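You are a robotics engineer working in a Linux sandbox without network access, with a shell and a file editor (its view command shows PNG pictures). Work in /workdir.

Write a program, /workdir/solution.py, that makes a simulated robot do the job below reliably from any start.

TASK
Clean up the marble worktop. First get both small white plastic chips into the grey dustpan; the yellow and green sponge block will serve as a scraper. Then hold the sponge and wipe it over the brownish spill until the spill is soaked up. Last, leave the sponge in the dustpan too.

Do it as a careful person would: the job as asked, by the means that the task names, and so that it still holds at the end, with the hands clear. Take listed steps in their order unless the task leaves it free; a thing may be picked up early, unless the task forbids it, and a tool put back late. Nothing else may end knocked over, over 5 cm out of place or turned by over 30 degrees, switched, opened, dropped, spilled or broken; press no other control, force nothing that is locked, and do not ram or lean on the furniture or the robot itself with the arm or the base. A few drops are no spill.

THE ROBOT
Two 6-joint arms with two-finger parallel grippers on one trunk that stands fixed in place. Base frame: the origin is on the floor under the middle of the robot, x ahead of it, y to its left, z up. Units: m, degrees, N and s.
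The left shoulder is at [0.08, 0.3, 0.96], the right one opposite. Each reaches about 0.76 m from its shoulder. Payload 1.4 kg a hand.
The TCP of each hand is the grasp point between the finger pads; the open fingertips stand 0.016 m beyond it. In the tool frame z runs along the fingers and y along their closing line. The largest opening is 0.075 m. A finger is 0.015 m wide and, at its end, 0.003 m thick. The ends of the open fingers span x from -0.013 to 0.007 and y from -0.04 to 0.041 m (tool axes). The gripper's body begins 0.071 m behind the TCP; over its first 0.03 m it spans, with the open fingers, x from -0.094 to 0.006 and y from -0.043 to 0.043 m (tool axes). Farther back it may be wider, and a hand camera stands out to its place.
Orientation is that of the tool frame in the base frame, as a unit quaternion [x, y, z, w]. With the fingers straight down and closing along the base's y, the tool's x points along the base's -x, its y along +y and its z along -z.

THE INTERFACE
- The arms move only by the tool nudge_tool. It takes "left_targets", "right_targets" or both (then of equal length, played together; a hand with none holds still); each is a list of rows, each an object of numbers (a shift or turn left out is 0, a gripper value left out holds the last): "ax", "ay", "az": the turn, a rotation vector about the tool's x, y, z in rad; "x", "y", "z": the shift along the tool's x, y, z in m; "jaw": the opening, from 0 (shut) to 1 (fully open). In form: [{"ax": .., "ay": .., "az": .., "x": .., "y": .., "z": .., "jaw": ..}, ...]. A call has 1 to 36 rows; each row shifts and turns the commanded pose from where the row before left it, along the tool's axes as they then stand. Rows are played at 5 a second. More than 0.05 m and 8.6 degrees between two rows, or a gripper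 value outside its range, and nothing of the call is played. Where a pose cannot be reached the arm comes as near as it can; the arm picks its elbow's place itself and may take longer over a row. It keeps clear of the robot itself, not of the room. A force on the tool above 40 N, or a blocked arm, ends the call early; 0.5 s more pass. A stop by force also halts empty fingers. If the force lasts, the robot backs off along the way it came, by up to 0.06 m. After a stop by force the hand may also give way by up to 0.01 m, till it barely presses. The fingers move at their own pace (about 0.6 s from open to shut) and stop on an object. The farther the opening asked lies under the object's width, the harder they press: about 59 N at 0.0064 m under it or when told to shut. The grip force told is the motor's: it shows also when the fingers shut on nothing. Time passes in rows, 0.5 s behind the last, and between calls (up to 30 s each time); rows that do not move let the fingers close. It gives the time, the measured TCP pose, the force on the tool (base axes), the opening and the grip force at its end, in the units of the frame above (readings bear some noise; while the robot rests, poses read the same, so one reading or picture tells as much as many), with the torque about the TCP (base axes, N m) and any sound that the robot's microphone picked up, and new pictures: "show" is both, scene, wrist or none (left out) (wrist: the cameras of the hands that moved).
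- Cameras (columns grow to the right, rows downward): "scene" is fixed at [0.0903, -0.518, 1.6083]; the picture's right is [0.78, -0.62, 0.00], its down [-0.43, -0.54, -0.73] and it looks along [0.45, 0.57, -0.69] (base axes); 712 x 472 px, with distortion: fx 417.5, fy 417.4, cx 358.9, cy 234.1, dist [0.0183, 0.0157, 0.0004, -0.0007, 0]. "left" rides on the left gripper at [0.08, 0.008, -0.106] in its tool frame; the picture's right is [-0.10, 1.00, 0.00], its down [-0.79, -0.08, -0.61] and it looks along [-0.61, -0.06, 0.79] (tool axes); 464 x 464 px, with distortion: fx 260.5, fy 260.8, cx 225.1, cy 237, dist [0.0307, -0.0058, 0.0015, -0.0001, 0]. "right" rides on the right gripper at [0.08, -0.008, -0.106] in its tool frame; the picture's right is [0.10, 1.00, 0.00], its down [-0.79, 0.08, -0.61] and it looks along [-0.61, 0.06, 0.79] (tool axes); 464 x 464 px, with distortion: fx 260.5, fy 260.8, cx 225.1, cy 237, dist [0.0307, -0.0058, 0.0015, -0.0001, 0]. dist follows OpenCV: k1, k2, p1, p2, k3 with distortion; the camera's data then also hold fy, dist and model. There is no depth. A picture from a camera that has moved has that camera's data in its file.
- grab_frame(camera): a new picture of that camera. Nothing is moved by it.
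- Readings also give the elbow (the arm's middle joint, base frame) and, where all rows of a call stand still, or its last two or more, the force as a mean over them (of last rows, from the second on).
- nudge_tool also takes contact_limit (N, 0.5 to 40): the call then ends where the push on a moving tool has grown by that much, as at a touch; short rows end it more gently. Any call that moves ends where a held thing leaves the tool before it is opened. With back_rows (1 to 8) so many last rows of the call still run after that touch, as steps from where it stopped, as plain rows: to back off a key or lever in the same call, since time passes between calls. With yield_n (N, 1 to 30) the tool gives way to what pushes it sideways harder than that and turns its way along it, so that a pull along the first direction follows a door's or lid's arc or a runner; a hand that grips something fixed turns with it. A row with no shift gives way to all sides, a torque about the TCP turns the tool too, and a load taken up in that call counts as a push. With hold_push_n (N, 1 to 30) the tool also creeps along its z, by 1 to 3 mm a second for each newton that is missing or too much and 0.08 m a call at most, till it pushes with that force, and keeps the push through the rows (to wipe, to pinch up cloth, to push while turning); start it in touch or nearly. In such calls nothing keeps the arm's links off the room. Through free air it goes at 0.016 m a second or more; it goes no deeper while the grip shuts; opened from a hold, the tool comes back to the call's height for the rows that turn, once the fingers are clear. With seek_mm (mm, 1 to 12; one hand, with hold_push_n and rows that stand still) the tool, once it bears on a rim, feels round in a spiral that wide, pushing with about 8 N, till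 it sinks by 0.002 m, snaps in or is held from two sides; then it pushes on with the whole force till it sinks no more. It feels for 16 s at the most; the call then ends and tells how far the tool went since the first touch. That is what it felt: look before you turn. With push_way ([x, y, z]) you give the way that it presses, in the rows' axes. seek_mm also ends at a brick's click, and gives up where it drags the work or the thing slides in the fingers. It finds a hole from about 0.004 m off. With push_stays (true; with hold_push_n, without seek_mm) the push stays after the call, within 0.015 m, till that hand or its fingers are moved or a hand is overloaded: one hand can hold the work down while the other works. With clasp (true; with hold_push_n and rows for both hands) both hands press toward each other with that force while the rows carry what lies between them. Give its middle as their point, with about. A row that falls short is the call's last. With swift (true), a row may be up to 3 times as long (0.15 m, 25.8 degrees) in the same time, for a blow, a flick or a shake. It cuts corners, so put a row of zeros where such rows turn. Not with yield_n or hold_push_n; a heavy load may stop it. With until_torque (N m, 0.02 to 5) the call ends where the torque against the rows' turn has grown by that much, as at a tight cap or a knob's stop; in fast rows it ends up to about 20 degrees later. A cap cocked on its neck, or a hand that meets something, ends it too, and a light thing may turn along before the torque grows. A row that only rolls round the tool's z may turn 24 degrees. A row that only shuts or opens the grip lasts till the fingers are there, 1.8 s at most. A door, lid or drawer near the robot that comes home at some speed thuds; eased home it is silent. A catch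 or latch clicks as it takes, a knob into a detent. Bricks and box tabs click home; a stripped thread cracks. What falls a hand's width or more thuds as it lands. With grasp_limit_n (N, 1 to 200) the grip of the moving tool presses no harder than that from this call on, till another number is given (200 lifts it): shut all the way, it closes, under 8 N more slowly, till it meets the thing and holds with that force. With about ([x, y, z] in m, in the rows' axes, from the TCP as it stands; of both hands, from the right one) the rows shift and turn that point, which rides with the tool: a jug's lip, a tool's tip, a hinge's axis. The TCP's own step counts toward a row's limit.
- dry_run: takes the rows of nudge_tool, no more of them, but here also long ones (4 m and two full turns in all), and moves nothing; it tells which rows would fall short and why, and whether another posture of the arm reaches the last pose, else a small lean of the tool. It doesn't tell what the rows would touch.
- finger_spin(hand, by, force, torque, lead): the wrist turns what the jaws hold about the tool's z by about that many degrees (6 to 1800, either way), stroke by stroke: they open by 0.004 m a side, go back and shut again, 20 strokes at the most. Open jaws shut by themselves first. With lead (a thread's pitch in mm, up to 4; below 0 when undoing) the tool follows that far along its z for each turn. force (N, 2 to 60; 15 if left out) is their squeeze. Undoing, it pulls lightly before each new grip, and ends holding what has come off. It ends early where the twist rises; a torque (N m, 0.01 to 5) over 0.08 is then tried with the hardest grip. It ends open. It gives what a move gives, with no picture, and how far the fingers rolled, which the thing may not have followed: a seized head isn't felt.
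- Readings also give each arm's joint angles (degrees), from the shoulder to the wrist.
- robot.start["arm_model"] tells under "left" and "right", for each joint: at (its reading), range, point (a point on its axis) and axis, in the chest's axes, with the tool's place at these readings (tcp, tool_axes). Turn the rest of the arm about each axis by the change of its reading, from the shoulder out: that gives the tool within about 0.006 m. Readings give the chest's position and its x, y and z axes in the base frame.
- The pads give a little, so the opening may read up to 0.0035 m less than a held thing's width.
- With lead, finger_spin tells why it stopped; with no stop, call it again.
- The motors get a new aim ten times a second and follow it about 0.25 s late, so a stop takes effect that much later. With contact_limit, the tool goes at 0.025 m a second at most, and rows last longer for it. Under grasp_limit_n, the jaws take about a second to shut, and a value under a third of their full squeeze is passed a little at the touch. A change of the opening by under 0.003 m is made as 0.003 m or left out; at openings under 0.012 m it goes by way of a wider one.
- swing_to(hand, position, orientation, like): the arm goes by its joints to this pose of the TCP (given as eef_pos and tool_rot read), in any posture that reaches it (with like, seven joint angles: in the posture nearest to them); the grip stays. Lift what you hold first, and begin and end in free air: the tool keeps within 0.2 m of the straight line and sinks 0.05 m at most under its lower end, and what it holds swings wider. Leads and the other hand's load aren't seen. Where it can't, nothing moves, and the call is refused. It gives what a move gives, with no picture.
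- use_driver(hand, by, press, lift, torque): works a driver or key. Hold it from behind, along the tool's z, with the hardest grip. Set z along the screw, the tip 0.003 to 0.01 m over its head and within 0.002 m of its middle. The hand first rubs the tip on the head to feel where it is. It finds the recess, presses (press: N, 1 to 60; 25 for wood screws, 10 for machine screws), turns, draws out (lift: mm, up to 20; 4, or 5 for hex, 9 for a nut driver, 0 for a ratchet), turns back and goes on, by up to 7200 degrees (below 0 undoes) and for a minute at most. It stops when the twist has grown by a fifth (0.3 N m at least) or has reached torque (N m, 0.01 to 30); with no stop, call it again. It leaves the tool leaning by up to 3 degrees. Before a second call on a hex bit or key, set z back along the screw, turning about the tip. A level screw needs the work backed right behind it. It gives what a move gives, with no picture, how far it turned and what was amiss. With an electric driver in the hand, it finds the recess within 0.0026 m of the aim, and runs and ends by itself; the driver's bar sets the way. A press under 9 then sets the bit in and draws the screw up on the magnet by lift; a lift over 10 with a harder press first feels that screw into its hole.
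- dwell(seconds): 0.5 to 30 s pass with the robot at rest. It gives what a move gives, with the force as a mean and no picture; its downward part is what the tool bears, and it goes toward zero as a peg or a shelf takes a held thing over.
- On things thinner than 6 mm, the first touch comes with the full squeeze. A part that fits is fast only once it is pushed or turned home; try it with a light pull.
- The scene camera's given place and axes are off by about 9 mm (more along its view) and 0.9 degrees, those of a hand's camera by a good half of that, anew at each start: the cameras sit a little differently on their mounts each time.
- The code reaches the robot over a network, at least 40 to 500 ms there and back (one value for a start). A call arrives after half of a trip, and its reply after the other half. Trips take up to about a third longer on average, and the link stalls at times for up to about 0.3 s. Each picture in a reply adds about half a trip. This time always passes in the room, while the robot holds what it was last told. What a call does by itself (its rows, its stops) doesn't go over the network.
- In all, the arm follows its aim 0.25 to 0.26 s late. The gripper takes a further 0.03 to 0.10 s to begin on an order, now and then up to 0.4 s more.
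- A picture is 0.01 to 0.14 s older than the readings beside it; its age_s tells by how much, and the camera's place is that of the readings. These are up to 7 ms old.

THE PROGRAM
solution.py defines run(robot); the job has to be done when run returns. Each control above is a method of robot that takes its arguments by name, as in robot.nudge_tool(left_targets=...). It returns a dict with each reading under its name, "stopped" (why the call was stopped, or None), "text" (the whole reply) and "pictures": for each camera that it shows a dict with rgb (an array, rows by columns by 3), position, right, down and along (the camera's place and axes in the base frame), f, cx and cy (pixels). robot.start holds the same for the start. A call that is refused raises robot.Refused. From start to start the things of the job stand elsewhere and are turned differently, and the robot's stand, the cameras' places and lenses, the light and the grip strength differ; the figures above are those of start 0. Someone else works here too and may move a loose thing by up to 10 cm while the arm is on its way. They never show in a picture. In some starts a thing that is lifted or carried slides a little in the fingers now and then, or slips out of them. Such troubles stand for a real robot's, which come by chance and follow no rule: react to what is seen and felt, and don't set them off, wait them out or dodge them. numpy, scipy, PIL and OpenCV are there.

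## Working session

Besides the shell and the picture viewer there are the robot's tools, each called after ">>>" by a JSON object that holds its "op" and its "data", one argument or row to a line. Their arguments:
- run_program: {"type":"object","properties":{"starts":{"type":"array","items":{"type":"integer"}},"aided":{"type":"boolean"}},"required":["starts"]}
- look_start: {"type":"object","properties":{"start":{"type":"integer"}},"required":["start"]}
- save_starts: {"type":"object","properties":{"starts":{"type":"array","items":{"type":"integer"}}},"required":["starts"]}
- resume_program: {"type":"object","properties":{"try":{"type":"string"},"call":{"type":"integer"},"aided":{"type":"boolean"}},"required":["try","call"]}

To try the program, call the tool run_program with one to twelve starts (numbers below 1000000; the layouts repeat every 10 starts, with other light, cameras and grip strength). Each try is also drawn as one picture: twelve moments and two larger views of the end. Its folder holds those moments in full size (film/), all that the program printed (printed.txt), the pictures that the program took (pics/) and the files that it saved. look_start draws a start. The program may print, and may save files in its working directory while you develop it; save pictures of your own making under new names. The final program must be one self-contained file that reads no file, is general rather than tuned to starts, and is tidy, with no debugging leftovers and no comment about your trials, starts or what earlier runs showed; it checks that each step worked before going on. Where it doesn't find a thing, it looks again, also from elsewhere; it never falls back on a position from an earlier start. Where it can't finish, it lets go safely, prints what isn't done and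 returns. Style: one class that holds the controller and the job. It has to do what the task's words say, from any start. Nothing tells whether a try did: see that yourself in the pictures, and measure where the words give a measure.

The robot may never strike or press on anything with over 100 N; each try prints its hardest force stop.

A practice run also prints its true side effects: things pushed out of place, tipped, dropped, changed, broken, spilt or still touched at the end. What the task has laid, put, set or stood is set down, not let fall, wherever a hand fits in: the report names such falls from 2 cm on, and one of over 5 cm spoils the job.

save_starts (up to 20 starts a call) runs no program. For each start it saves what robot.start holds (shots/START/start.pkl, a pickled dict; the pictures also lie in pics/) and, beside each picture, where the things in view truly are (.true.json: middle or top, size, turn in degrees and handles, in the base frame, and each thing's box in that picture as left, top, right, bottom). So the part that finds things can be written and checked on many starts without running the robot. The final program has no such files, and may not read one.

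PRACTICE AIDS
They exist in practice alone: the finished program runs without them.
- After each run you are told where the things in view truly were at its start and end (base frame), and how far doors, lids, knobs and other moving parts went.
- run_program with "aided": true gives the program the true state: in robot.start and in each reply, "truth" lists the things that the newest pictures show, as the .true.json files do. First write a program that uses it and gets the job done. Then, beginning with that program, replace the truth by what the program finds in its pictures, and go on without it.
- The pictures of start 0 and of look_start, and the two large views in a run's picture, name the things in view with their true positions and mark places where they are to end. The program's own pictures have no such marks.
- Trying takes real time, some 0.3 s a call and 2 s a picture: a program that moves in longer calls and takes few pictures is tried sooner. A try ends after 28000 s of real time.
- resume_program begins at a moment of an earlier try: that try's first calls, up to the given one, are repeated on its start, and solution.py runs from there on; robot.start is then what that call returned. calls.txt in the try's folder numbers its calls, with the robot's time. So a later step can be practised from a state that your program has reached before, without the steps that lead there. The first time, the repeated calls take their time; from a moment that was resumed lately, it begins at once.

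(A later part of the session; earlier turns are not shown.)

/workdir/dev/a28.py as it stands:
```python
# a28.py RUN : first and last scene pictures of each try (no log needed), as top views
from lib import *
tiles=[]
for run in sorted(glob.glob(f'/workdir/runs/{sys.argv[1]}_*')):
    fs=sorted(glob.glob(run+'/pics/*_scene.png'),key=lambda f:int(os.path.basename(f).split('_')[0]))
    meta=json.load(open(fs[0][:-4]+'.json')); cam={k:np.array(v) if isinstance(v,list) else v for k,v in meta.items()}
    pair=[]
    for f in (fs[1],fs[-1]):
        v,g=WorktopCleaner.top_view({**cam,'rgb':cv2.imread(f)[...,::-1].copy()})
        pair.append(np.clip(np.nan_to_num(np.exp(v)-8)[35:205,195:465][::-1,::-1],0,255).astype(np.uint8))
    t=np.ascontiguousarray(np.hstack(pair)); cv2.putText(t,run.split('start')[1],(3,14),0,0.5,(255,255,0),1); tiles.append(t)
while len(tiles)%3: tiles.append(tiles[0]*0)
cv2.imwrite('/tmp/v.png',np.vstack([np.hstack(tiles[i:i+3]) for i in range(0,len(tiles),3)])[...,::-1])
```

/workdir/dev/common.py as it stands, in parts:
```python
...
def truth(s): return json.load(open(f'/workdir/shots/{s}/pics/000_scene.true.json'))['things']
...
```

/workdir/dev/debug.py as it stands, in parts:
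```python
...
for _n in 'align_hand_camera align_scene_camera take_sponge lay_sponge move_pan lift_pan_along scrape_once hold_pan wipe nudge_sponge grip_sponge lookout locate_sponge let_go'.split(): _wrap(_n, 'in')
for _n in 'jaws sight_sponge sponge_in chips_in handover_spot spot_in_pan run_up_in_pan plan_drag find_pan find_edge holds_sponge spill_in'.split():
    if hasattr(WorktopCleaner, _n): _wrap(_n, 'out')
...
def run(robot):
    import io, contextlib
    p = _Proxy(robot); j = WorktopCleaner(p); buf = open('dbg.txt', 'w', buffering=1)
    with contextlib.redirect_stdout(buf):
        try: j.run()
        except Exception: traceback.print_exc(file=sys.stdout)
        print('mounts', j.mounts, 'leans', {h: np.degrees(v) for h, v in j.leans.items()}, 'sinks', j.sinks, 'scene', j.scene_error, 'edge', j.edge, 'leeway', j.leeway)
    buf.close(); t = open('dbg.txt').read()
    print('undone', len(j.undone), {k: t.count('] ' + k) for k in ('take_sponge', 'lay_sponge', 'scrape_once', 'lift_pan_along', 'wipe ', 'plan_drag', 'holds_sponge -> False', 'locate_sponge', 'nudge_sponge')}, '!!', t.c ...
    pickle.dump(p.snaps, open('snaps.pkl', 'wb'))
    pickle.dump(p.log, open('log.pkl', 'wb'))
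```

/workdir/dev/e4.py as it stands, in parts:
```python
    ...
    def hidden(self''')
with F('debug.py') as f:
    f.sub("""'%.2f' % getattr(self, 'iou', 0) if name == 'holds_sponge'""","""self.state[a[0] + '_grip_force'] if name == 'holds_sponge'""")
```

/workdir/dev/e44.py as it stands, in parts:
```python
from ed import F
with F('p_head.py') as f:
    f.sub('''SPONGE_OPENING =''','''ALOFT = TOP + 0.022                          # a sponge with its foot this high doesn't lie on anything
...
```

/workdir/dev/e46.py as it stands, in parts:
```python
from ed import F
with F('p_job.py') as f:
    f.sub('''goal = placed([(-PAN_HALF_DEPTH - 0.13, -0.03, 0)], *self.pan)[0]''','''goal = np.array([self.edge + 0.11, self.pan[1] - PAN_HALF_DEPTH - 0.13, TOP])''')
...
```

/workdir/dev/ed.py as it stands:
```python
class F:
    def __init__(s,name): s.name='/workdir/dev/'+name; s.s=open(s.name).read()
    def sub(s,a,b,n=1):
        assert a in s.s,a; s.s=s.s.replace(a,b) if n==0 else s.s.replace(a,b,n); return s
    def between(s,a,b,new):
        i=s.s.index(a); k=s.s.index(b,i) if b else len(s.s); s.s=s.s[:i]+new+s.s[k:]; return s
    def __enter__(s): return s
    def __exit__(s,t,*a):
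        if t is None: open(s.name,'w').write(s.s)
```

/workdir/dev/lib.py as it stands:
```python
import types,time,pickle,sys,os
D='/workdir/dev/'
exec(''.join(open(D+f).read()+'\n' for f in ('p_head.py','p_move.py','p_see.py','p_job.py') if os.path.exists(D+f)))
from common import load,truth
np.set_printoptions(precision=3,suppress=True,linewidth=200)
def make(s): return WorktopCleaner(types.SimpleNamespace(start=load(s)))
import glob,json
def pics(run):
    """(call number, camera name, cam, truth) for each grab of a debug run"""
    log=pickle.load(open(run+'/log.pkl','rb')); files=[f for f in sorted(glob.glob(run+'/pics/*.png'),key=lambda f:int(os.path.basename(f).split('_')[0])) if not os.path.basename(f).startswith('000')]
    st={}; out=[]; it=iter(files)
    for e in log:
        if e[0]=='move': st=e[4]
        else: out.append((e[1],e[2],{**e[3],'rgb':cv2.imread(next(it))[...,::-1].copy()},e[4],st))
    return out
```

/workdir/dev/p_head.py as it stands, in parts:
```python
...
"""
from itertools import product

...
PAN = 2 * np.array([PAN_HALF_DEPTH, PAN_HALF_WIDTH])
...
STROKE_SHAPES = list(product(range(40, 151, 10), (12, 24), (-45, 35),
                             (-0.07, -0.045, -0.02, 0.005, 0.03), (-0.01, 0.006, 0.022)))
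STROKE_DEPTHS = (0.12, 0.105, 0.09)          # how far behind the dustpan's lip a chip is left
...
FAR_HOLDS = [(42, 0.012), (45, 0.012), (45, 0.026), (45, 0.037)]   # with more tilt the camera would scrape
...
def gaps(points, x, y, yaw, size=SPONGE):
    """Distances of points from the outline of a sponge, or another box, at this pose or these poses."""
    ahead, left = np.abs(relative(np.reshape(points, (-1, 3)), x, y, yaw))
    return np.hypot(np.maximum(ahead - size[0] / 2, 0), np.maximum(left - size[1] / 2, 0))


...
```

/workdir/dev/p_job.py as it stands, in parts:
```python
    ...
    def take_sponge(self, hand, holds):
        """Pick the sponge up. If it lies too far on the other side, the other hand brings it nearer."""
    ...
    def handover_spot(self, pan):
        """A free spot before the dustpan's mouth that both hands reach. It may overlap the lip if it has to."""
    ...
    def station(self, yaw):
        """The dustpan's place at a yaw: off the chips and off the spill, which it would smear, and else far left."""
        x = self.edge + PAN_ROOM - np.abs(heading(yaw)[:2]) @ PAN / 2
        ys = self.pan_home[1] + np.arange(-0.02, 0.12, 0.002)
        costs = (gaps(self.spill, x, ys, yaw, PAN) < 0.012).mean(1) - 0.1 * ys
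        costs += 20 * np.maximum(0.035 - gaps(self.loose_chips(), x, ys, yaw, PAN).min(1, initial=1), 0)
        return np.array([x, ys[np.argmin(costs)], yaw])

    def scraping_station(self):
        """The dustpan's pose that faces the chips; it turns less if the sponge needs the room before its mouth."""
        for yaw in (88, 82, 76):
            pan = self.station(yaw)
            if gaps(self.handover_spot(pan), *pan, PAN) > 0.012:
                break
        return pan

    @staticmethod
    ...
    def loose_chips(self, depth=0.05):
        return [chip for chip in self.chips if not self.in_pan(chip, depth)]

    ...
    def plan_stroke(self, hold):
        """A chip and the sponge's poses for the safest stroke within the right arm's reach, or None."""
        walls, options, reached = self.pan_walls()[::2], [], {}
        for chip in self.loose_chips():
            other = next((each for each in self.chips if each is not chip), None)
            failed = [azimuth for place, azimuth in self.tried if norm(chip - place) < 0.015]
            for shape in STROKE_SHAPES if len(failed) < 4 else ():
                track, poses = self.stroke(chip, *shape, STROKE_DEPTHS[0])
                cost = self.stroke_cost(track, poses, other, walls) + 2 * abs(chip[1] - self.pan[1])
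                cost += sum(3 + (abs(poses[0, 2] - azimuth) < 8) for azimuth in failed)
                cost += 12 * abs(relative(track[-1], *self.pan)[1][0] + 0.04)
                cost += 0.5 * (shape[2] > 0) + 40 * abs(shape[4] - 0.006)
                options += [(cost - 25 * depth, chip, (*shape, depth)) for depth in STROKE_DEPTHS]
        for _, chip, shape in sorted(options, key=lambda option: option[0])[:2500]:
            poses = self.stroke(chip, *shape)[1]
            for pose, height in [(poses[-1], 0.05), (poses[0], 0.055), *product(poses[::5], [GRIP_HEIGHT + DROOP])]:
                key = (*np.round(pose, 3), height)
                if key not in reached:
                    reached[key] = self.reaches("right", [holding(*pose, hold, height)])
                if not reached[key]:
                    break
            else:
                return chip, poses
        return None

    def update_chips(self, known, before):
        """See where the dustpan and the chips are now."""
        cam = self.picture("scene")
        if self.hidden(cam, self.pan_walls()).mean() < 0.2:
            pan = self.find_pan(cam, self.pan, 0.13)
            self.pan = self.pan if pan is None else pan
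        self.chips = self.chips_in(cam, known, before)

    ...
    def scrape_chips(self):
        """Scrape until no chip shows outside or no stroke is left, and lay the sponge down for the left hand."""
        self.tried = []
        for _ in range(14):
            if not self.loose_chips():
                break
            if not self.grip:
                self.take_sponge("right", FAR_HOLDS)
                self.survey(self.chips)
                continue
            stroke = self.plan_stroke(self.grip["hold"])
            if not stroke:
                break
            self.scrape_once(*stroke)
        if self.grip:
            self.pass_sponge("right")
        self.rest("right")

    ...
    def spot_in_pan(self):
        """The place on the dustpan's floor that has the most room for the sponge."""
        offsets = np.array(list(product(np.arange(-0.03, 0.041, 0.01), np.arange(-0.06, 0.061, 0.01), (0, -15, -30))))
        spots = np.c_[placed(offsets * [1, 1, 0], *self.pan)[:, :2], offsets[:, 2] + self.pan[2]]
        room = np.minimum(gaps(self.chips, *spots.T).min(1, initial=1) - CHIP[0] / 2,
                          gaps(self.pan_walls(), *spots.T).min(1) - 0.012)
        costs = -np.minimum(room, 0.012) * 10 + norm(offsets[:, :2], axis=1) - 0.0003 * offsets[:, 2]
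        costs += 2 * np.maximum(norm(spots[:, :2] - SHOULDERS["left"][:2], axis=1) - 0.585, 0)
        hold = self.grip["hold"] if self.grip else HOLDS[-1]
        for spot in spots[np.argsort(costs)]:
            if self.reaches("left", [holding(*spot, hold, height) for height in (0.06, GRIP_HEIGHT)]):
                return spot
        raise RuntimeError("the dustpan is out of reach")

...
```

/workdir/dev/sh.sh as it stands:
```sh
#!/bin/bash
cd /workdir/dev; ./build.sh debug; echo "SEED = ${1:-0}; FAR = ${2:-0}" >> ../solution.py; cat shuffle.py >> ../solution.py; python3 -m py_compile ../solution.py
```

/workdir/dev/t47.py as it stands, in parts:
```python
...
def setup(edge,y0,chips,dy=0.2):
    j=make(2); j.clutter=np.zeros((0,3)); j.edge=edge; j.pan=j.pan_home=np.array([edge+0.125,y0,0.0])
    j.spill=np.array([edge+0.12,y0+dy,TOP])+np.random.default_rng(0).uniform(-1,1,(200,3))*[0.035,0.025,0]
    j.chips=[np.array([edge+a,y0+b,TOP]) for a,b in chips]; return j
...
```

```bash
cd /workdir/dev && cat > e47.py <<'E'
from ed import F
with F('p_head.py') as f:
    f.sub('from itertools import product','from copy import copy\nfrom itertools import product')
    f.sub('(-0.07, -0.045, -0.02, 0.005, 0.03), (-0.01','(-0.09, -0.07, -0.045, -0.02, 0.005, 0.03), (-0.01')
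with F('p_job.py') as f:
    f.sub('''        """The dustpan's pose that faces the chips; it turns less if the sponge needs the room before its mouth."""
        for yaw in (88, 82, 76):
            pan = self.station(yaw)
            if gaps(self.handover_spot(pan), *pan, PAN) > 0.012:
                break
        return pan
''','''        """The dustpan's pose that faces the chips.

        It turns less if the sponge needs the room before its mouth, as far as the chips allow.
        """
        pan = self.station(88)
        for less in map(self.station, (82, 76)):
            if gaps(self.handover_spot(pan), *pan, PAN) > 0.012 or not self.has_strokes(less, FAR_HOLDS[0], 0.01):
                break
            pan = less
        return pan
''')
    f.sub('''sorted(options, key=lambda option: option[0])[:2500]:''','''sorted(options, key=lambda option: option[0]):''')
    f.sub('''    def update_chips(self, known, before):''','''    def has_strokes(self, pan, hold, spare):
        """Whether each chip would have a stroke with the dustpan at a pose, with so much reach to spare."""
        trial = copy(self)
        trial.pan = pan
        for chip in self.loose_chips():
            trial.chips = [chip + [spare, 0, 0]]
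            if not trial.plan_stroke(hold):
                return False
        return True

    def update_chips(self, known, before):''')
    f.sub('''                self.take_sponge("right", FAR_HOLDS)
''','''                hold = next((hold for hold in FAR_HOLDS if self.has_strokes(self.pan, hold, 0.005)), FAR_HOLDS[1])
                self.take_sponge("right", [hold])
''')
    f.sub('''np.arange(-0.06, 0.061, 0.01), (0, -15, -30))))''','''np.arange(-0.07, 0.071, 0.01), (0, -15, -30))))''')
s=open('debug.py').read().replace("run_up_in_pan plan_drag","has_strokes scraping_station").replace("'plan_drag', ","")
open('debug.py','w').write(s)
E
python3 e47.py; cat > t49.py <<'E'
from t47 import *
for s in range(10):
    T=truth(s); pan=[t for t in T if t['name']=='dustpan'][0]['centre']; edge=pan[0]-0.1865; y0=pan[1]
    chips=[(t['centre'][0]-edge,t['centre'][1]-y0) for t in T if t['name']=='corner block']
    j=setup(edge,y0,chips,0.2); t=time.time(); j.pan=j.scraping_station()
    print(s,j.pan,next((hold for hold in FAR_HOLDS if j.has_strokes(j.pan, hold, 0.005)),None),'%.1fs'%(time.time()-t))
for chips in ([(0.183,-0.154),(0.057,-0.156)],[(0.185,-0.176),(0.028,-0.192)],[(0.178,-0.217),(0.026,-0.178)],[(0.21,-0.2),(0.2,-0.3)]):
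    j=setup(0.492,-0.06,chips,0.2); t=time.time(); j.pan=j.scraping_station()
    print(chips,j.pan,next((hold for hold in FAR_HOLDS if j.has_strokes(j.pan, hold, 0.005)),None),'%.1fs'%(time.time()-t))
E
python3 t49.py; ./sh.sh 1 1
```

```text
0 [ 0.538  0.092 88.   ] (42, 0.012) 0.8s
1 [ 0.588 -0.008 88.   ] (42, 0.012) 0.6s
2 [ 0.538  0.042 88.   ] (42, 0.012) 0.6s
3 [ 0.538  0.042 88.   ] (42, 0.012) 0.6s
4 [ 0.538  0.042 88.   ] (42, 0.012) 0.6s
5 [ 0.538  0.042 88.   ] (42, 0.012) 0.7s
6 [ 0.538  0.042 88.   ] (42, 0.012) 0.7s
7 [ 0.538  0.042 88.   ] (42, 0.012) 0.6s
8 [ 0.538  0.092 88.   ] (42, 0.012) 0.7s
9 [ 0.538 -0.008 88.   ] (42, 0.012) 0.6s
[(0.183, -0.154), (0.057, -0.156)] [ 0.588 -0.008 88.   ] (42, 0.012) 3.3s
[(0.185, -0.176), (0.028, -0.192)] [ 0.588 -0.008 88.   ] (42, 0.012) 0.7s
[(0.178, -0.217), (0.026, -0.178)] [ 0.588 -0.008 88.   ] (42, 0.012) 0.7s
[(0.21, -0.2), (0.2, -0.3)] [ 0.588 -0.008 88.   ] (45, 0.012) 3.7s
```

>>> {"op": "run_program", "data": {
  "starts": [31,41,51,61,1,11,81,91,101,111,121,131],
  "aided": true
}}

```text
start 31: the program ran to its end; ended at 757 s after 506 calls; force stops 1, the hardest at 40 N; side effects: none; picture: runs/055_start31/film.png
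truly, at the start (base frame, m): corner block middle [0.636, -0.285, 0.928], turned 59.0 degrees; dustpan middle [0.678, -0.06, 0.952], turned -180.0 degrees; corner block middle [0.546, -0.377, 0.928], turned 39.0 degrees; sponge middle [0.571, 0.269, 0.936]; work glove middle [0.796, 0.323, 0.929]; work glove middle [0.83, -0.23, 0.929]
truly, at the end (base frame, m): corner block middle [0.621, -0.053, 0.932], turned -67.0 degrees; dustpan middle [0.675, -0.052, 0.952], turned 179.0 degrees; corner block middle [0.63, -0.031, 0.932], turned 114.0 degrees; sponge middle [0.592, 0.033, 0.941]
truly, parts that move: middle near drawer runner slides from 0 (shut) to 400 (open) mm: 0 at the start, 0 to 0 on the way, 0 at the end; worktop drill direction switch slides from -4 (shut) to 4 (open) mm: 4 at the start, 4 to 4 on the way, 4 at the end; worktop drill trigger slides from 0 (shut) to 7 (open) mm: -0 at the start, -0 to -0 on the way, -0 at the end; top near drawer runner slides from 0 (shut) to 400 (open) mm: 0 at the start, 0 to 0 on the way, 0 at the end
calls 80 chips [(0.207, -0.16, 0.928, 94.0), (0.044, -0.215, 0.928, 84.0)] sponge [(0.097, 0.38)] []
undone 0 {'take_sponge': 7, 'lay_sponge': 7, 'scrape_once': 2, 'lift_pan_along': 5, 'wipe ': 2, 'holds_sponge -> False': 0, 'locate_sponge': 1, 'nudge_sponge': 0} !! 1 []

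start 41: the program ran to its end; ended at 685 s after 468 calls; force stops 0; side effects: none; picture: runs/055_start41/film.png
truly, at the start (base frame, m): corner block middle [0.636, -0.285, 0.928], turned 59.0 degrees; dustpan middle [0.678, -0.06, 0.952], turned -180.0 degrees; corner block middle [0.546, -0.377, 0.928], turned 39.0 degrees; sponge middle [0.571, 0.269, 0.936]; work glove middle [0.796, 0.323, 0.929]; work glove middle [0.83, -0.23, 0.929]
truly, at the end (base frame, m): corner block middle [0.596, -0.05, 0.932], turned 87.0 degrees; dustpan middle [0.68, -0.062, 0.952], turned -179.0 degrees; corner block middle [0.612, -0.064, 0.932], turned -92.0 degrees; sponge middle [0.596, 0.021, 0.941]
truly, parts that move: middle near drawer runner slides from 0 (shut) to 400 (open) mm: 0 at the start, 0 to 0 on the way, 0 at the end; worktop drill direction switch slides from -4 (shut) to 4 (open) mm: 4 at the start, 4 to 4 on the way, 4 at the end; worktop drill trigger slides from 0 (shut) to 7 (open) mm: -0 at the start, -0 to -0 on the way, -0 at the end; top near drawer runner slides from 0 (shut) to 400 (open) mm: 0 at the start, 0 to 0 on the way, 0 at the end
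calls 83 chips [(0.178, -0.244, 0.928, 93.0), (0.058, -0.284, 0.928, 2.0)] sponge [(0.051, 0.392)] []
undone 0 {'take_sponge': 6, 'lay_sponge': 6, 'scrape_once': 2, 'lift_pan_along': 4, 'wipe ': 2, 'holds_sponge -> False': 0, 'locate_sponge': 1, 'nudge_sponge': 0} !! 9 []

start 51: the program ran to its end; ended at 808 s after 438 calls; force stops 0; side effects: none; picture: runs/055_start51/film.png
truly, at the start (base frame, m): corner block middle [0.636, -0.285, 0.928], turned 59.0 degrees; dustpan middle [0.678, -0.06, 0.952], turned -180.0 degrees; corner block middle [0.546, -0.377, 0.928], turned 39.0 degrees; sponge middle [0.571, 0.269, 0.936]; work glove middle [0.796, 0.323, 0.929]; work glove middle [0.83, -0.23, 0.929]
truly, at the end (base frame, m): corner block middle [0.596, -0.033, 0.932], turned 92.0 degrees; dustpan middle [0.673, -0.064, 0.952], turned 179.0 degrees; corner block middle [0.613, -0.047, 0.932], turned 92.0 degrees; sponge middle [0.587, 0.023, 0.942]
truly, parts that move: middle near drawer runner slides from 0 (shut) to 400 (open) mm: 0 at the start, 0 to 0 on the way, 0 at the end; worktop drill trigger slides from 0 (shut) to 7 (open) mm: -0 at the start, -0 to -0 on the way, -0 at the end; worktop drill direction switch slides from -4 (shut) to 4 (open) mm: 4 at the start, 4 to 4 on the way, 4 at the end; top near drawer runner slides from 0 (shut) to 400 (open) mm: 0 at the start, 0 to 0 on the way, 0 at the end
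calls 92 chips [(0.182, -0.179, 0.928, 87.0), (0.03, -0.281, 0.928, 94.0)] sponge [(0.141, 0.412)] []
undone 0 {'take_sponge': 5, 'lay_sponge': 5, 'scrape_once': 2, 'lift_pan_along': 4, 'wipe ': 2, 'holds_sponge -> False': 0, 'locate_sponge': 1, 'nudge_sponge': 0} !! 3 []

start 61: the program ran to its end; ended at 619 s after 407 calls; force stops 1, the hardest at 40 N; side effects: none; picture: runs/055_start61/film.png
truly, at the start (base frame, m): corner block middle [0.636, -0.285, 0.928], turned 59.0 degrees; dustpan middle [0.678, -0.06, 0.952], turned -180.0 degrees; corner block middle [0.546, -0.377, 0.928], turned 39.0 degrees; sponge middle [0.571, 0.269, 0.936]; work glove middle [0.796, 0.323, 0.929]; work glove middle [0.83, -0.23, 0.929]
truly, at the end (base frame, m): corner block middle [0.628, -0.053, 0.932], turned 21.0 degrees; dustpan middle [0.677, -0.061, 0.952], turned -180.0 degrees; corner block middle [0.601, -0.05, 0.932], turned -82.0 degrees; sponge middle [0.598, 0.022, 0.94]
truly, parts that move: middle near drawer runner slides from 0 (shut) to 400 (open) mm: 0 at the start, 0 to 0 on the way, 0 at the end; worktop drill direction switch slides from -4 (shut) to 4 (open) mm: 4 at the start, 4 to 4 on the way, 4 at the end; worktop drill trigger slides from 0 (shut) to 7 (open) mm: -0 at the start, -0 to -0 on the way, -0 at the end; top near drawer runner slides from 0 (shut) to 400 (open) mm: 0 at the start, 0 to 0 on the way, 0 at the end
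calls 73 chips [(0.182, -0.215, 0.928, 77.0), (0.022, -0.293, 0.928, -48.0)] sponge [(0.102, 0.398)] []
undone 0 {'take_sponge': 5, 'lay_sponge': 5, 'scrape_once': 2, 'lift_pan_along': 4, 'wipe ': 2, 'holds_sponge -> False': 0, 'locate_sponge': 1, 'nudge_sponge': 0} !! 0 []

start 1: the program ran to its end; ended at 775 s after 482 calls; force stops 0; side effects: none; picture: runs/055_start1/film.png
truly, at the start (base frame, m): corner block middle [0.636, -0.285, 0.928], turned 59.0 degrees; dustpan middle [0.678, -0.06, 0.952], turned -180.0 degrees; corner block middle [0.546, -0.377, 0.928], turned 39.0 degrees; sponge middle [0.571, 0.269, 0.936]; work glove middle [0.796, 0.323, 0.929]; work glove middle [0.83, -0.23, 0.929]
truly, at the end (base frame, m): corner block middle [0.64, -0.008, 0.932], turned 113.0 degrees; dustpan middle [0.674, -0.053, 0.952], turned -179.0 degrees; corner block middle [0.624, -0.012, 0.932], turned -67.0 degrees; sponge middle [0.59, -0.041, 0.948]
truly, parts that move: middle near drawer runner slides from 0 (shut) to 400 (open) mm: 0 at the start, 0 to 0 on the way, 0 at the end; worktop drill trigger slides from 0 (shut) to 7 (open) mm: -0 at the start, -0 to -0 on the way, -0 at the end; worktop drill direction switch slides from -4 (shut) to 4 (open) mm: 4 at the start, 4 to 4 on the way, 4 at the end; top near drawer runner slides from 0 (shut) to 400 (open) mm: 0 at the start, 0 to 0 on the way, 0 at the end
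calls 75 chips [(0.183, -0.208, 0.928, 95.0), (0.031, -0.327, 0.928, 32.0)] sponge [(0.14, 0.403)] []
undone 0 {'take_sponge': 6, 'lay_sponge': 6, 'scrape_once': 3, 'lift_pan_along': 4, 'wipe ': 2, 'holds_sponge -> False': 0, 'locate_sponge': 1, 'nudge_sponge': 0} !! 6 []

start 11: the program ran to its end; ended at 703 s after 437 calls; force stops 0; side effects: grout sponge tipped; picture: runs/055_start11/film.png
truly, at the start (base frame, m): corner block middle [0.636, -0.285, 0.928], turned 59.0 degrees; dustpan middle [0.678, -0.06, 0.952], turned -180.0 degrees; corner block middle [0.546, -0.377, 0.928], turned 39.0 degrees; sponge middle [0.571, 0.269, 0.936]; work glove middle [0.796, 0.323, 0.929]; work glove middle [0.83, -0.23, 0.929]
truly, at the end (base frame, m): corner block middle [0.619, -0.016, 0.932], turned 97.0 degrees; dustpan middle [0.667, -0.053, 0.952], turned 178.0 degrees; corner block middle [0.635, -0.008, 0.932], turned 96.0 degrees; sponge middle [0.589, -0.052, 0.957]
truly, parts that move: middle near drawer runner slides from 0 (shut) to 400 (open) mm: 0 at the start, 0 to 0 on the way, 0 at the end; worktop drill direction switch slides from -4 (shut) to 4 (open) mm: 4 at the start, 4 to 4 on the way, 4 at the end; worktop drill trigger slides from 0 (shut) to 7 (open) mm: -0 at the start, -0 to -0 on the way, -0 at the end; top near drawer runner slides from 0 (shut) to 400 (open) mm: 0 at the start, 0 to 0 on the way, 0 at the end
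calls 80 chips [(0.186, -0.247, 0.928, 96.0), (0.037, -0.175, 0.928, 129.0)] sponge [(0.122, 0.416)] []
undone 0 {'take_sponge': 5, 'lay_sponge': 5, 'scrape_once': 2, 'lift_pan_along': 4, 'wipe ': 2, 'holds_sponge -> False': 0, 'locate_sponge': 1, 'nudge_sponge': 0} !! 3 []

start 81: the program ran to its end; ended at 631 s after 420 calls; force stops 0; side effects: none; picture: runs/055_start81/film.png
truly, at the start (base frame, m): corner block middle [0.636, -0.285, 0.928], turned 59.0 degrees; dustpan middle [0.678, -0.06, 0.952], turned -180.0 degrees; corner block middle [0.546, -0.377, 0.928], turned 39.0 degrees; sponge middle [0.571, 0.269, 0.936]; work glove middle [0.796, 0.323, 0.929]; work glove middle [0.83, -0.23, 0.929]
truly, at the end (base frame, m): corner block middle [0.623, -0.044, 0.932], turned 29.0 degrees; dustpan middle [0.678, -0.049, 0.952], turned -179.0 degrees; corner block middle [0.64, -0.023, 0.932], turned -52.0 degrees; sponge middle [0.596, 0.037, 0.941]
truly, parts that move: middle near drawer runner slides from 0 (shut) to 400 (open) mm: 0 at the start, 0 to 0 on the way, 0 at the end; worktop drill direction switch slides from -4 (shut) to 4 (open) mm: 4 at the start, 4 to 4 on the way, 4 at the end; worktop drill trigger slides from 0 (shut) to 7 (open) mm: -0 at the start, -0 to -0 on the way, -0 at the end
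calls 77 chips [(0.184, -0.225, 0.928, 96.0), (0.078, -0.261, 0.928, -18.0)] sponge [(0.092, 0.381)] []
undone 0 {'take_sponge': 5, 'lay_sponge': 5, 'scrape_once': 2, 'lift_pan_along': 4, 'wipe ': 2, 'holds_sponge -> False': 0, 'locate_sponge': 1, 'nudge_sponge': 0} !! 2 []

start 91: the program ran to its end; ended at 616 s after 418 calls; force stops 0; side effects: none; picture: runs/055_start91/film.png
truly, at the start (base frame, m): corner block middle [0.636, -0.285, 0.928], turned 59.0 degrees; dustpan middle [0.678, -0.06, 0.952], turned -180.0 degrees; corner block middle [0.546, -0.377, 0.928], turned 39.0 degrees; sponge middle [0.571, 0.269, 0.936]; work glove middle [0.796, 0.323, 0.929]; work glove middle [0.83, -0.23, 0.929]
truly, at the end (base frame, m): corner block middle [0.633, -0.072, 0.932], turned -97.0 degrees; dustpan middle [0.674, -0.062, 0.952], turned 180.0 degrees; corner block middle [0.617, -0.036, 0.932], turned -78.0 degrees; sponge middle [0.588, 0.023, 0.941]
truly, parts that move: middle near drawer runner slides from 0 (shut) to 400 (open) mm: 0 at the start, 0 to 0 on the way, 0 at the end; worktop drill direction switch slides from -4 (shut) to 4 (open) mm: 4 at the start, 4 to 4 on the way, 4 at the end; worktop drill trigger slides from 0 (shut) to 7 (open) mm: -0 at the start, -0 to -0 on the way, -0 at the end; top near drawer runner slides from 0 (shut) to 400 (open) mm: 0 at the start, 0 to 0 on the way, 0 at the end
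calls 81 chips [(0.176, -0.192, 0.928, 86.0), (0.032, -0.295, 0.928, -27.0)] sponge [(0.111, 0.324)] []
undone 0 {'take_sponge': 5, 'lay_sponge': 5, 'scrape_once': 2, 'lift_pan_along': 4, 'wipe ': 2, 'holds_sponge -> False': 0, 'locate_sponge': 1, 'nudge_sponge': 0} !! 2 []

start 101: the program ran to its end; ended at 693 s after 455 calls; force stops 0; side effects: none; picture: runs/055_start101/film.png
truly, at the start (base frame, m): corner block middle [0.636, -0.285, 0.928], turned 59.0 degrees; dustpan middle [0.678, -0.06, 0.952], turned -180.0 degrees; corner block middle [0.546, -0.377, 0.928], turned 39.0 degrees; sponge middle [0.571, 0.269, 0.936]; work glove middle [0.796, 0.323, 0.929]; work glove middle [0.83, -0.23, 0.929]
truly, at the end (base frame, m): corner block middle [0.632, -0.037, 0.932], turned -94.0 degrees; dustpan middle [0.677, -0.056, 0.952], turned -179.0 degrees; corner block middle [0.617, -0.021, 0.932], turned 85.0 degrees; sponge middle [0.599, 0.027, 0.947]
truly, parts that move: middle near drawer runner slides from 0 (shut) to 400 (open) mm: 0 at the start, 0 to 0 on the way, 0 at the end; worktop drill direction switch slides from -4 (shut) to 4 (open) mm: 4 at the start, 4 to 4 on the way, 4 at the end; worktop drill trigger slides from 0 (shut) to 7 (open) mm: -0 at the start, -0 to -0 on the way, -0 at the end; top near drawer runner slides from 0 (shut) to 400 (open) mm: 0 at the start, 0 to 0 on the way, 0 at the end
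calls 81 chips [(0.177, -0.17, 0.928, 89.0), (0.053, -0.321, 0.928, 109.0)] sponge [(0.051, 0.374)] []
undone 0 {'take_sponge': 6, 'lay_sponge': 6, 'scrape_once': 2, 'lift_pan_along': 4, 'wipe ': 2, 'holds_sponge -> False': 0, 'locate_sponge': 1, 'nudge_sponge': 0} !! 2 []

start 111: the program ran to its end; ended at 666 s after 413 calls; force stops 0; side effects: none; picture: runs/055_start111/film.png
truly, at the start (base frame, m): corner block middle [0.636, -0.285, 0.928], turned 59.0 degrees; dustpan middle [0.678, -0.06, 0.952], turned -180.0 degrees; corner block middle [0.546, -0.377, 0.928], turned 39.0 degrees; sponge middle [0.571, 0.269, 0.936]; top near drawer runner middle [0.755, -0.456, 0.818], slid to 0.0 (shut 0.0, open 0.4); work glove middle [0.796, 0.323, 0.929]; work glove middle [0.83, -0.23, 0.929]
truly, at the end (base frame, m): corner block middle [0.618, -0.053, 0.932], turned -104.0 degrees; dustpan middle [0.669, -0.066, 0.952], turned 178.0 degrees; corner block middle [0.608, -0.026, 0.932], turned -7.0 degrees; sponge middle [0.593, 0.017, 0.947]
truly, parts that move: top near drawer runner slides from 0 (shut) to 400 (open) mm: 0 at the start, 0 to 0 on the way, 0 at the end; middle near drawer runner slides from 0 (shut) to 400 (open) mm: 0 at the start, 0 to 0 on the way, 0 at the end; worktop drill trigger slides from 0 (shut) to 7 (open) mm: -0 at the start, -0 to -0 on the way, -0 at the end; worktop drill direction switch slides from -4 (shut) to 4 (open) mm: 4 at the start, 4 to 4 on the way, 4 at the end
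calls 75 chips [(0.176, -0.173, 0.928, 82.0), (0.038, -0.27, 0.928, 57.0)] sponge [(0.046, 0.317)] []
undone 0 {'take_sponge': 5, 'lay_sponge': 5, 'scrape_once': 2, 'lift_pan_along': 4, 'wipe ': 2, 'holds_sponge -> False': 0, 'locate_sponge': 1, 'nudge_sponge': 0} !! 1 []

start 121: the program ran to its end; ended at 639 s after 425 calls; force stops 0; side effects: none; picture: runs/055_start121/film.png
truly, at the start (base frame, m): corner block middle [0.636, -0.285, 0.928], turned 59.0 degrees; dustpan middle [0.678, -0.06, 0.952], turned -180.0 degrees; corner block middle [0.546, -0.377, 0.928], turned 39.0 degrees; sponge middle [0.571, 0.269, 0.936]; top near drawer runner middle [0.755, -0.456, 0.818], slid to 0.0 (shut 0.0, open 0.4); work glove middle [0.796, 0.323, 0.929]; work glove middle [0.83, -0.23, 0.929]
truly, at the end (base frame, m): corner block middle [0.597, -0.046, 0.932], turned 83.0 degrees; dustpan middle [0.67, -0.057, 0.952], turned 180.0 degrees; corner block middle [0.618, -0.072, 0.932], turned -69.0 degrees; sponge middle [0.584, 0.026, 0.942]
truly, parts that move: top near drawer runner slides from 0 (shut) to 400 (open) mm: 0 at the start, 0 to 0 on the way, 0 at the end; middle near drawer runner slides from 0 (shut) to 400 (open) mm: 0 at the start, 0 to 0 on the way, 0 at the end; worktop drill direction switch slides from -4 (shut) to 4 (open) mm: 4 at the start, 4 to 4 on the way, 4 at the end; worktop drill trigger slides from 0 (shut) to 7 (open) mm: -0 at the start, -0 to -0 on the way, -0 at the end
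calls 80 chips [(0.182, -0.175, 0.928, 91.0), (0.047, -0.329, 0.928, 19.0)] sponge [(0.077, 0.419)] []
undone 0 {'take_sponge': 5, 'lay_sponge': 5, 'scrape_once': 2, 'lift_pan_along': 4, 'wipe ': 2, 'holds_sponge -> False': 0, 'locate_sponge': 1, 'nudge_sponge': 0} !! 7 []

start 131: the program ran to its end; ended at 717 s after 493 calls; force stops 0; side effects: none; picture: runs/055_start131/film.png
truly, at the start (base frame, m): corner block middle [0.636, -0.285, 0.928], turned 59.0 degrees; dustpan middle [0.678, -0.06, 0.952], turned -180.0 degrees; corner block middle [0.546, -0.377, 0.928], turned 39.0 degrees; sponge middle [0.571, 0.269, 0.936]; work glove middle [0.796, 0.323, 0.929]; work glove middle [0.83, -0.23, 0.929]
truly, at the end (base frame, m): corner block middle [0.622, -0.024, 0.932], turned 30.0 degrees; dustpan middle [0.679, -0.045, 0.952], turned -180.0 degrees; corner block middle [0.646, -0.014, 0.932], turned -55.0 degrees; sponge middle [0.589, 0.033, 0.942]
truly, parts that move: middle near drawer runner slides from 0 (shut) to 400 (open) mm: 0 at the start, 0 to 0 on the way, 0 at the end; worktop drill direction switch slides from -4 (shut) to 4 (open) mm: 4 at the start, 4 to 4 on the way, 4 at the end; worktop drill trigger slides from 0 (shut) to 7 (open) mm: -0 at the start, -0 to -0 on the way, -0 at the end; top near drawer runner slides from 0 (shut) to 400 (open) mm: 0 at the start, 0 to 0 on the way, 0 at the end
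calls 84 chips [(0.185, -0.245, 0.928, 79.0), (0.039, -0.228, 0.928, -43.0)] sponge [(0.079, 0.401)] []
undone 0 {'take_sponge': 6, 'lay_sponge': 6, 'scrape_once': 2, 'lift_pan_along': 6, 'wipe ': 2, 'holds_sponge -> False': 0, 'locate_sponge': 1, 'nudge_sponge': 0} !! 2 []
```

```bash
cd /workdir/dev && python3 a28.py 055; for s in 11 1; do echo == $s; n=$(grep -n "spot_in_pan" ../runs/055_start$s/dbg.txt | tail -1 | cut -d: -f1); sed -n "$((n-2)),$((n+30))p" ../runs/055_start$s/dbg.txt | sed -E 's/  +/ /g; s/\[ /[/g' | cut -c1-190; done; grep -n -B4 -A2 -iE "force|40" ../runs/055_start31/dbg.txt | grep -iE -B4 -A2 "!!" | cut -c1-200 | head -20
```

```text
== 11
[416] find_pan -> [0.614 -0.047 -3.25 ] 
[416] chips_in -> ([0.602 -0.024 0.92 ], [0.618 -0.008 0.92 ]) 
[416] spot_in_pan -> [0.583 -0.055 -33.25 ] 1.0s
[416 665s] lay_sponge left 0.5834 -0.05531 -33.25
 [417] l True at [0.546 0.444 1.024] err [-1. -0. 2.] rot [-0.2 -0.6 0. ] F [-4.1, -1.3, -3.0] w 0.0378
 [418] l True at [0.535 -0.024 1.029] err [-2. 1. 8.] rot [0. -0.9 0.3] F [-11.9, 7.7, -6.1] w 0.0378
 [419] l True at [0.56 -0.042 0.972] err [-2. -1. -1.] rot [0.2 0.2 0.1] F [-11.5, 8.1, -4.6] w 0.0378
 TRUE sponge [0.585, -0.046, 0.962] 0.981
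 [420] holds_sponge -> True 7.8 
 [421] l True at [0.566 -0.045 0.962] err [5. -4. 4.] rot [0.1 -1.1 -0.1] F [7.6, -5.6, 5.0] w 0.0378
 [422] l True at [0.563 -0.043 0.96 ] err [1. -2. 1.] rot [-0. -0.8 0.1] F [8.5, -6.7, 4.0] w 0.0378
 [423] l True at [0.562 -0.043 0.954] err [1. -2. 8.] rot [0.3 -1.2 0.1] F [6.4, -5.5, 4.9] w 0.0379
 [423 678s] let_go left
 !! 424 None ["left hand out of reach, approached as far as the arm can: row 1 (row 1: the arm can't take that pose from this posture; short by 0.0 m and 5.0 degrees)", "left joints allow a 
 [424] jaws -> 0.0748 
 [425] l False at [0.556 -0.036 0.964] err [-11. 11. -31.] rot [-0.2 1. -0.2] F [-5.7, 2.0, -3.9] w 0.0748
 [426] l True at [0.57 -0.046 1.011] err [3. 2. 16.] rot [-0. -1.7 -0.1] F [-3.7, 2.6, -2.6] w 0.0748
 TRUE sponge [0.591, -0.057, 0.95] 0.976
 [427] sight_sponge -> {at=[0.585 -0.08 0.964], yaw=136.5, lean=[-0.225 0.289], standing=False, whole=True, misfit=0.003059, doubt=0.008213} 
 [428] l True at [0.572 -0.049 0.958] err [2. -3. -1.] rot [0.1 -0.2 0.1] F [9.6, -5.8, 4.1] w 0.0749
 [429] jaws -> 0.0362 
 [430] jaws -> 0.075 
 [431] l True at [0.567 -0.046 0.997] err [-0. -0. 2.] rot [0.1 -0. 0.1] F [-11.1, 7.7, -5.7] w 0.075
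 TRUE sponge [0.589, -0.052, 0.957] 0.989
 [432] sight_sponge -> {at=[0.586 -0.062 0.932], yaw=134.9, lean=[0.014 0.011], standing=True, whole=True, misfit=0.01016, doubt=0.01114} 
[432 693s] locate_sponge left
 [433] l True at [0.557 -0.038 1.009] err [2. -1. -16.] rot [-0.1 1.6 -0.1] F [-6.4, 4.3, -4.8] w 0.075
 [434] l True at [0.554 -0.038 1.027] err [-1. -1. 2.] rot [0.1 -0.1 -0. ] F [-5.0, 4.7, -5.5] w 0.075
 [435] l True at [0.169 0.529 1.023] err [3. 3. -2.] rot [1.3 -0.2 0.2] F [2.3, 2.7, 3.0] w 0.075
 TRUE corner [0.619, -0.016, 0.932] 97.0 1 [0.924, 0.94]
 TRUE corner [0.635, -0.008, 0.932] 96.0 89 [0.924, 0.94]
 [436] sponge_in -> {at=[0.591 -0.047 0.92 ], yaw=135.1, lean=[0. 0.], standing=True, whole=True, misfit=0.01551, doubt=0.0146} 
[437] find_pan -> [0.614 -0.047 -3.25 ] 
== 1
[461] find_pan -> [0.618 -0.048 0. ] 
[461] chips_in -> ([0.632 -0.004 0.92 ], [0.617 -0.009 0.92 ]) 
[461] spot_in_pan -> [0.588 -0.048 -30. ] 
[461 740s] lay_sponge left 0.5875 -0.04798 -30
 [462] l True at [0.537 0.442 1.029] err [0. 1. 4.] rot [0.1 -0.9 0. ] F [-4.4, -1.9, -3.8] w 0.0359
 [463] l True at [0.538 -0.017 1.032] err [-2. 2. 7.] rot [0.3 -0.7 -0.2] F [-9.7, 7.7, -5.3] w 0.0359
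 [464] l True at [0.563 -0.034 0.969] err [-2. 1. -8.] rot [-0.1 1.3 0.2] F [-9.2, 5.7, -3.5] w 0.0359
 TRUE sponge [0.588, -0.035, 0.956] 0.975
 [465] holds_sponge -> True 6.8 
 [466] l True at [0.57 -0.038 0.965] err [5. -3. 2.] rot [-0. -1. -0.] F [10.5, -7.0, 4.0] w 0.0359
 [467] l True at [0.566 -0.036 0.963] err [1. -1. 1.] rot [0.1 -0.4 0.1] F [9.9, -7.1, 3.8] w 0.0359
 [468] l True at [0.566 -0.035 0.958] err [1. -1. 8.] rot [-0.1 -1.1 -0.1] F [8.6, -5.6, 4.0] w 0.0359
 [468 752s] let_go left
 [469] jaws -> 0.0749 
 [470] l True at [0.552 -0.026 0.979] err [-1. 1. -16.] rot [-0.1 2.4 0.1] F [8.1, -5.5, 2.6] w 0.0749
 [471] l True at [0.551 -0.026 0.996] err [-2. 1. 1.] rot [-0. 0.3 0.1] F [0.6, 0.7, -0.8] w 0.0749
 TRUE sponge [0.582, -0.04, 0.966] 0.995
 [472] sight_sponge -> {at=[0.581 -0.055 0.963], yaw=131.4, lean=[-0.057 -0.281], standing=False, whole=True, misfit=0.003577, doubt=0.007785} 
 [473] l True at [0.553 -0.026 0.946] err [1. -1. -0.] rot [-0. -0.1 0. ] F [6.5, -5.1, 1.5] w 0.0749
 !! 474 stopped in row 2 (left hand): the held thing left the tool; the commanded pose is now the measured one ["left joints allow a turn about the tool's z of: [120.0, -110.0]", 'stopped in
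 [474] jaws -> 0.0361 
 [475] jaws -> 0.0749 
 [476] l True at [0.552 -0.026 1. ] err [-1. -0. 5.] rot [0.2 -0.4 0.1] F [-10.5, 7.1, -4.1] w 0.0749
 TRUE sponge [0.59, -0.041, 0.948] 0.972
 [477] sight_sponge -> {at=[0.579 -0.06 0.936], yaw=137.6, lean=[-0.201 0.135], standing=False, whole=True, misfit=0.003055, doubt=0.005871} 
[477 766s] locate_sponge left
 [478] l True at [0.541 -0.018 1.008] err [1. -0. -17.] rot [-0.2 2.5 0. ] F [11.4, -7.9, 4.5] w 0.0749
 [479] l True at [0.54 -0.018 1.033] err [-0. 0. 8.] rot [-0.1 -1. -0.1] F [7.6, -5.1, 3.7] w 0.0749
 [480] l True at [0.168 0.531 1.021] err [2. 4. -4.] rot [0.7 -0.2 0.5] F [1.9, 0.1, 0.5] w 0.0749
 TRUE corner [0.64, -0.008, 0.932] 113.0 0 [0.924, 0.94]
 TRUE corner [0.624, -0.012, 0.932] -67.0 0 [0.924, 0.94]
 [481] sponge_in -> {at=[0.595 -0.029 0.92 ], yaw=137.8, lean=[0. 0.], standing=False, whole=True, misfit=0.01167, doubt=0.01099} 
[482] find_pan -> [0.618 -0.048 0.25 ] 
431-  [418] l True at [0.541 0.06  0.945] err [-1. -1. -5.] rot [0.  0.2 0.3] F [-8.7, 6.5, -2.6] w 0.0747
432-  [419] l True at [0.543 0.059 0.942] err [ 1. -1.  0.] rot [0.2 0.  0. ] F [6.3, -5.9, 2.5] w 0.0747
433-  [420] jaws -> 0.0029  
434-  [421] l True at [0.54  0.061 0.966] err [-2.  0. -6.] rot [-0.2  0.5  0.8] F [0.7, -0.7, -0.8] w 0.0027
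435:   !! 422 stopped in row 8 (left hand): the held thing left the tool; the commanded pose is now the measured one ["left joints allow a turn about the tool's z of: [140.0, -100.0]", 'stops so far: 
436-  [422] l False at [0.595 0.069 0.972] err [-9.  5.  1.] rot [-2.   0.6  0.8] F [-1.1, 0.7, -0.1] w 0.0
437-  [423] jaws -> 0.075  
```

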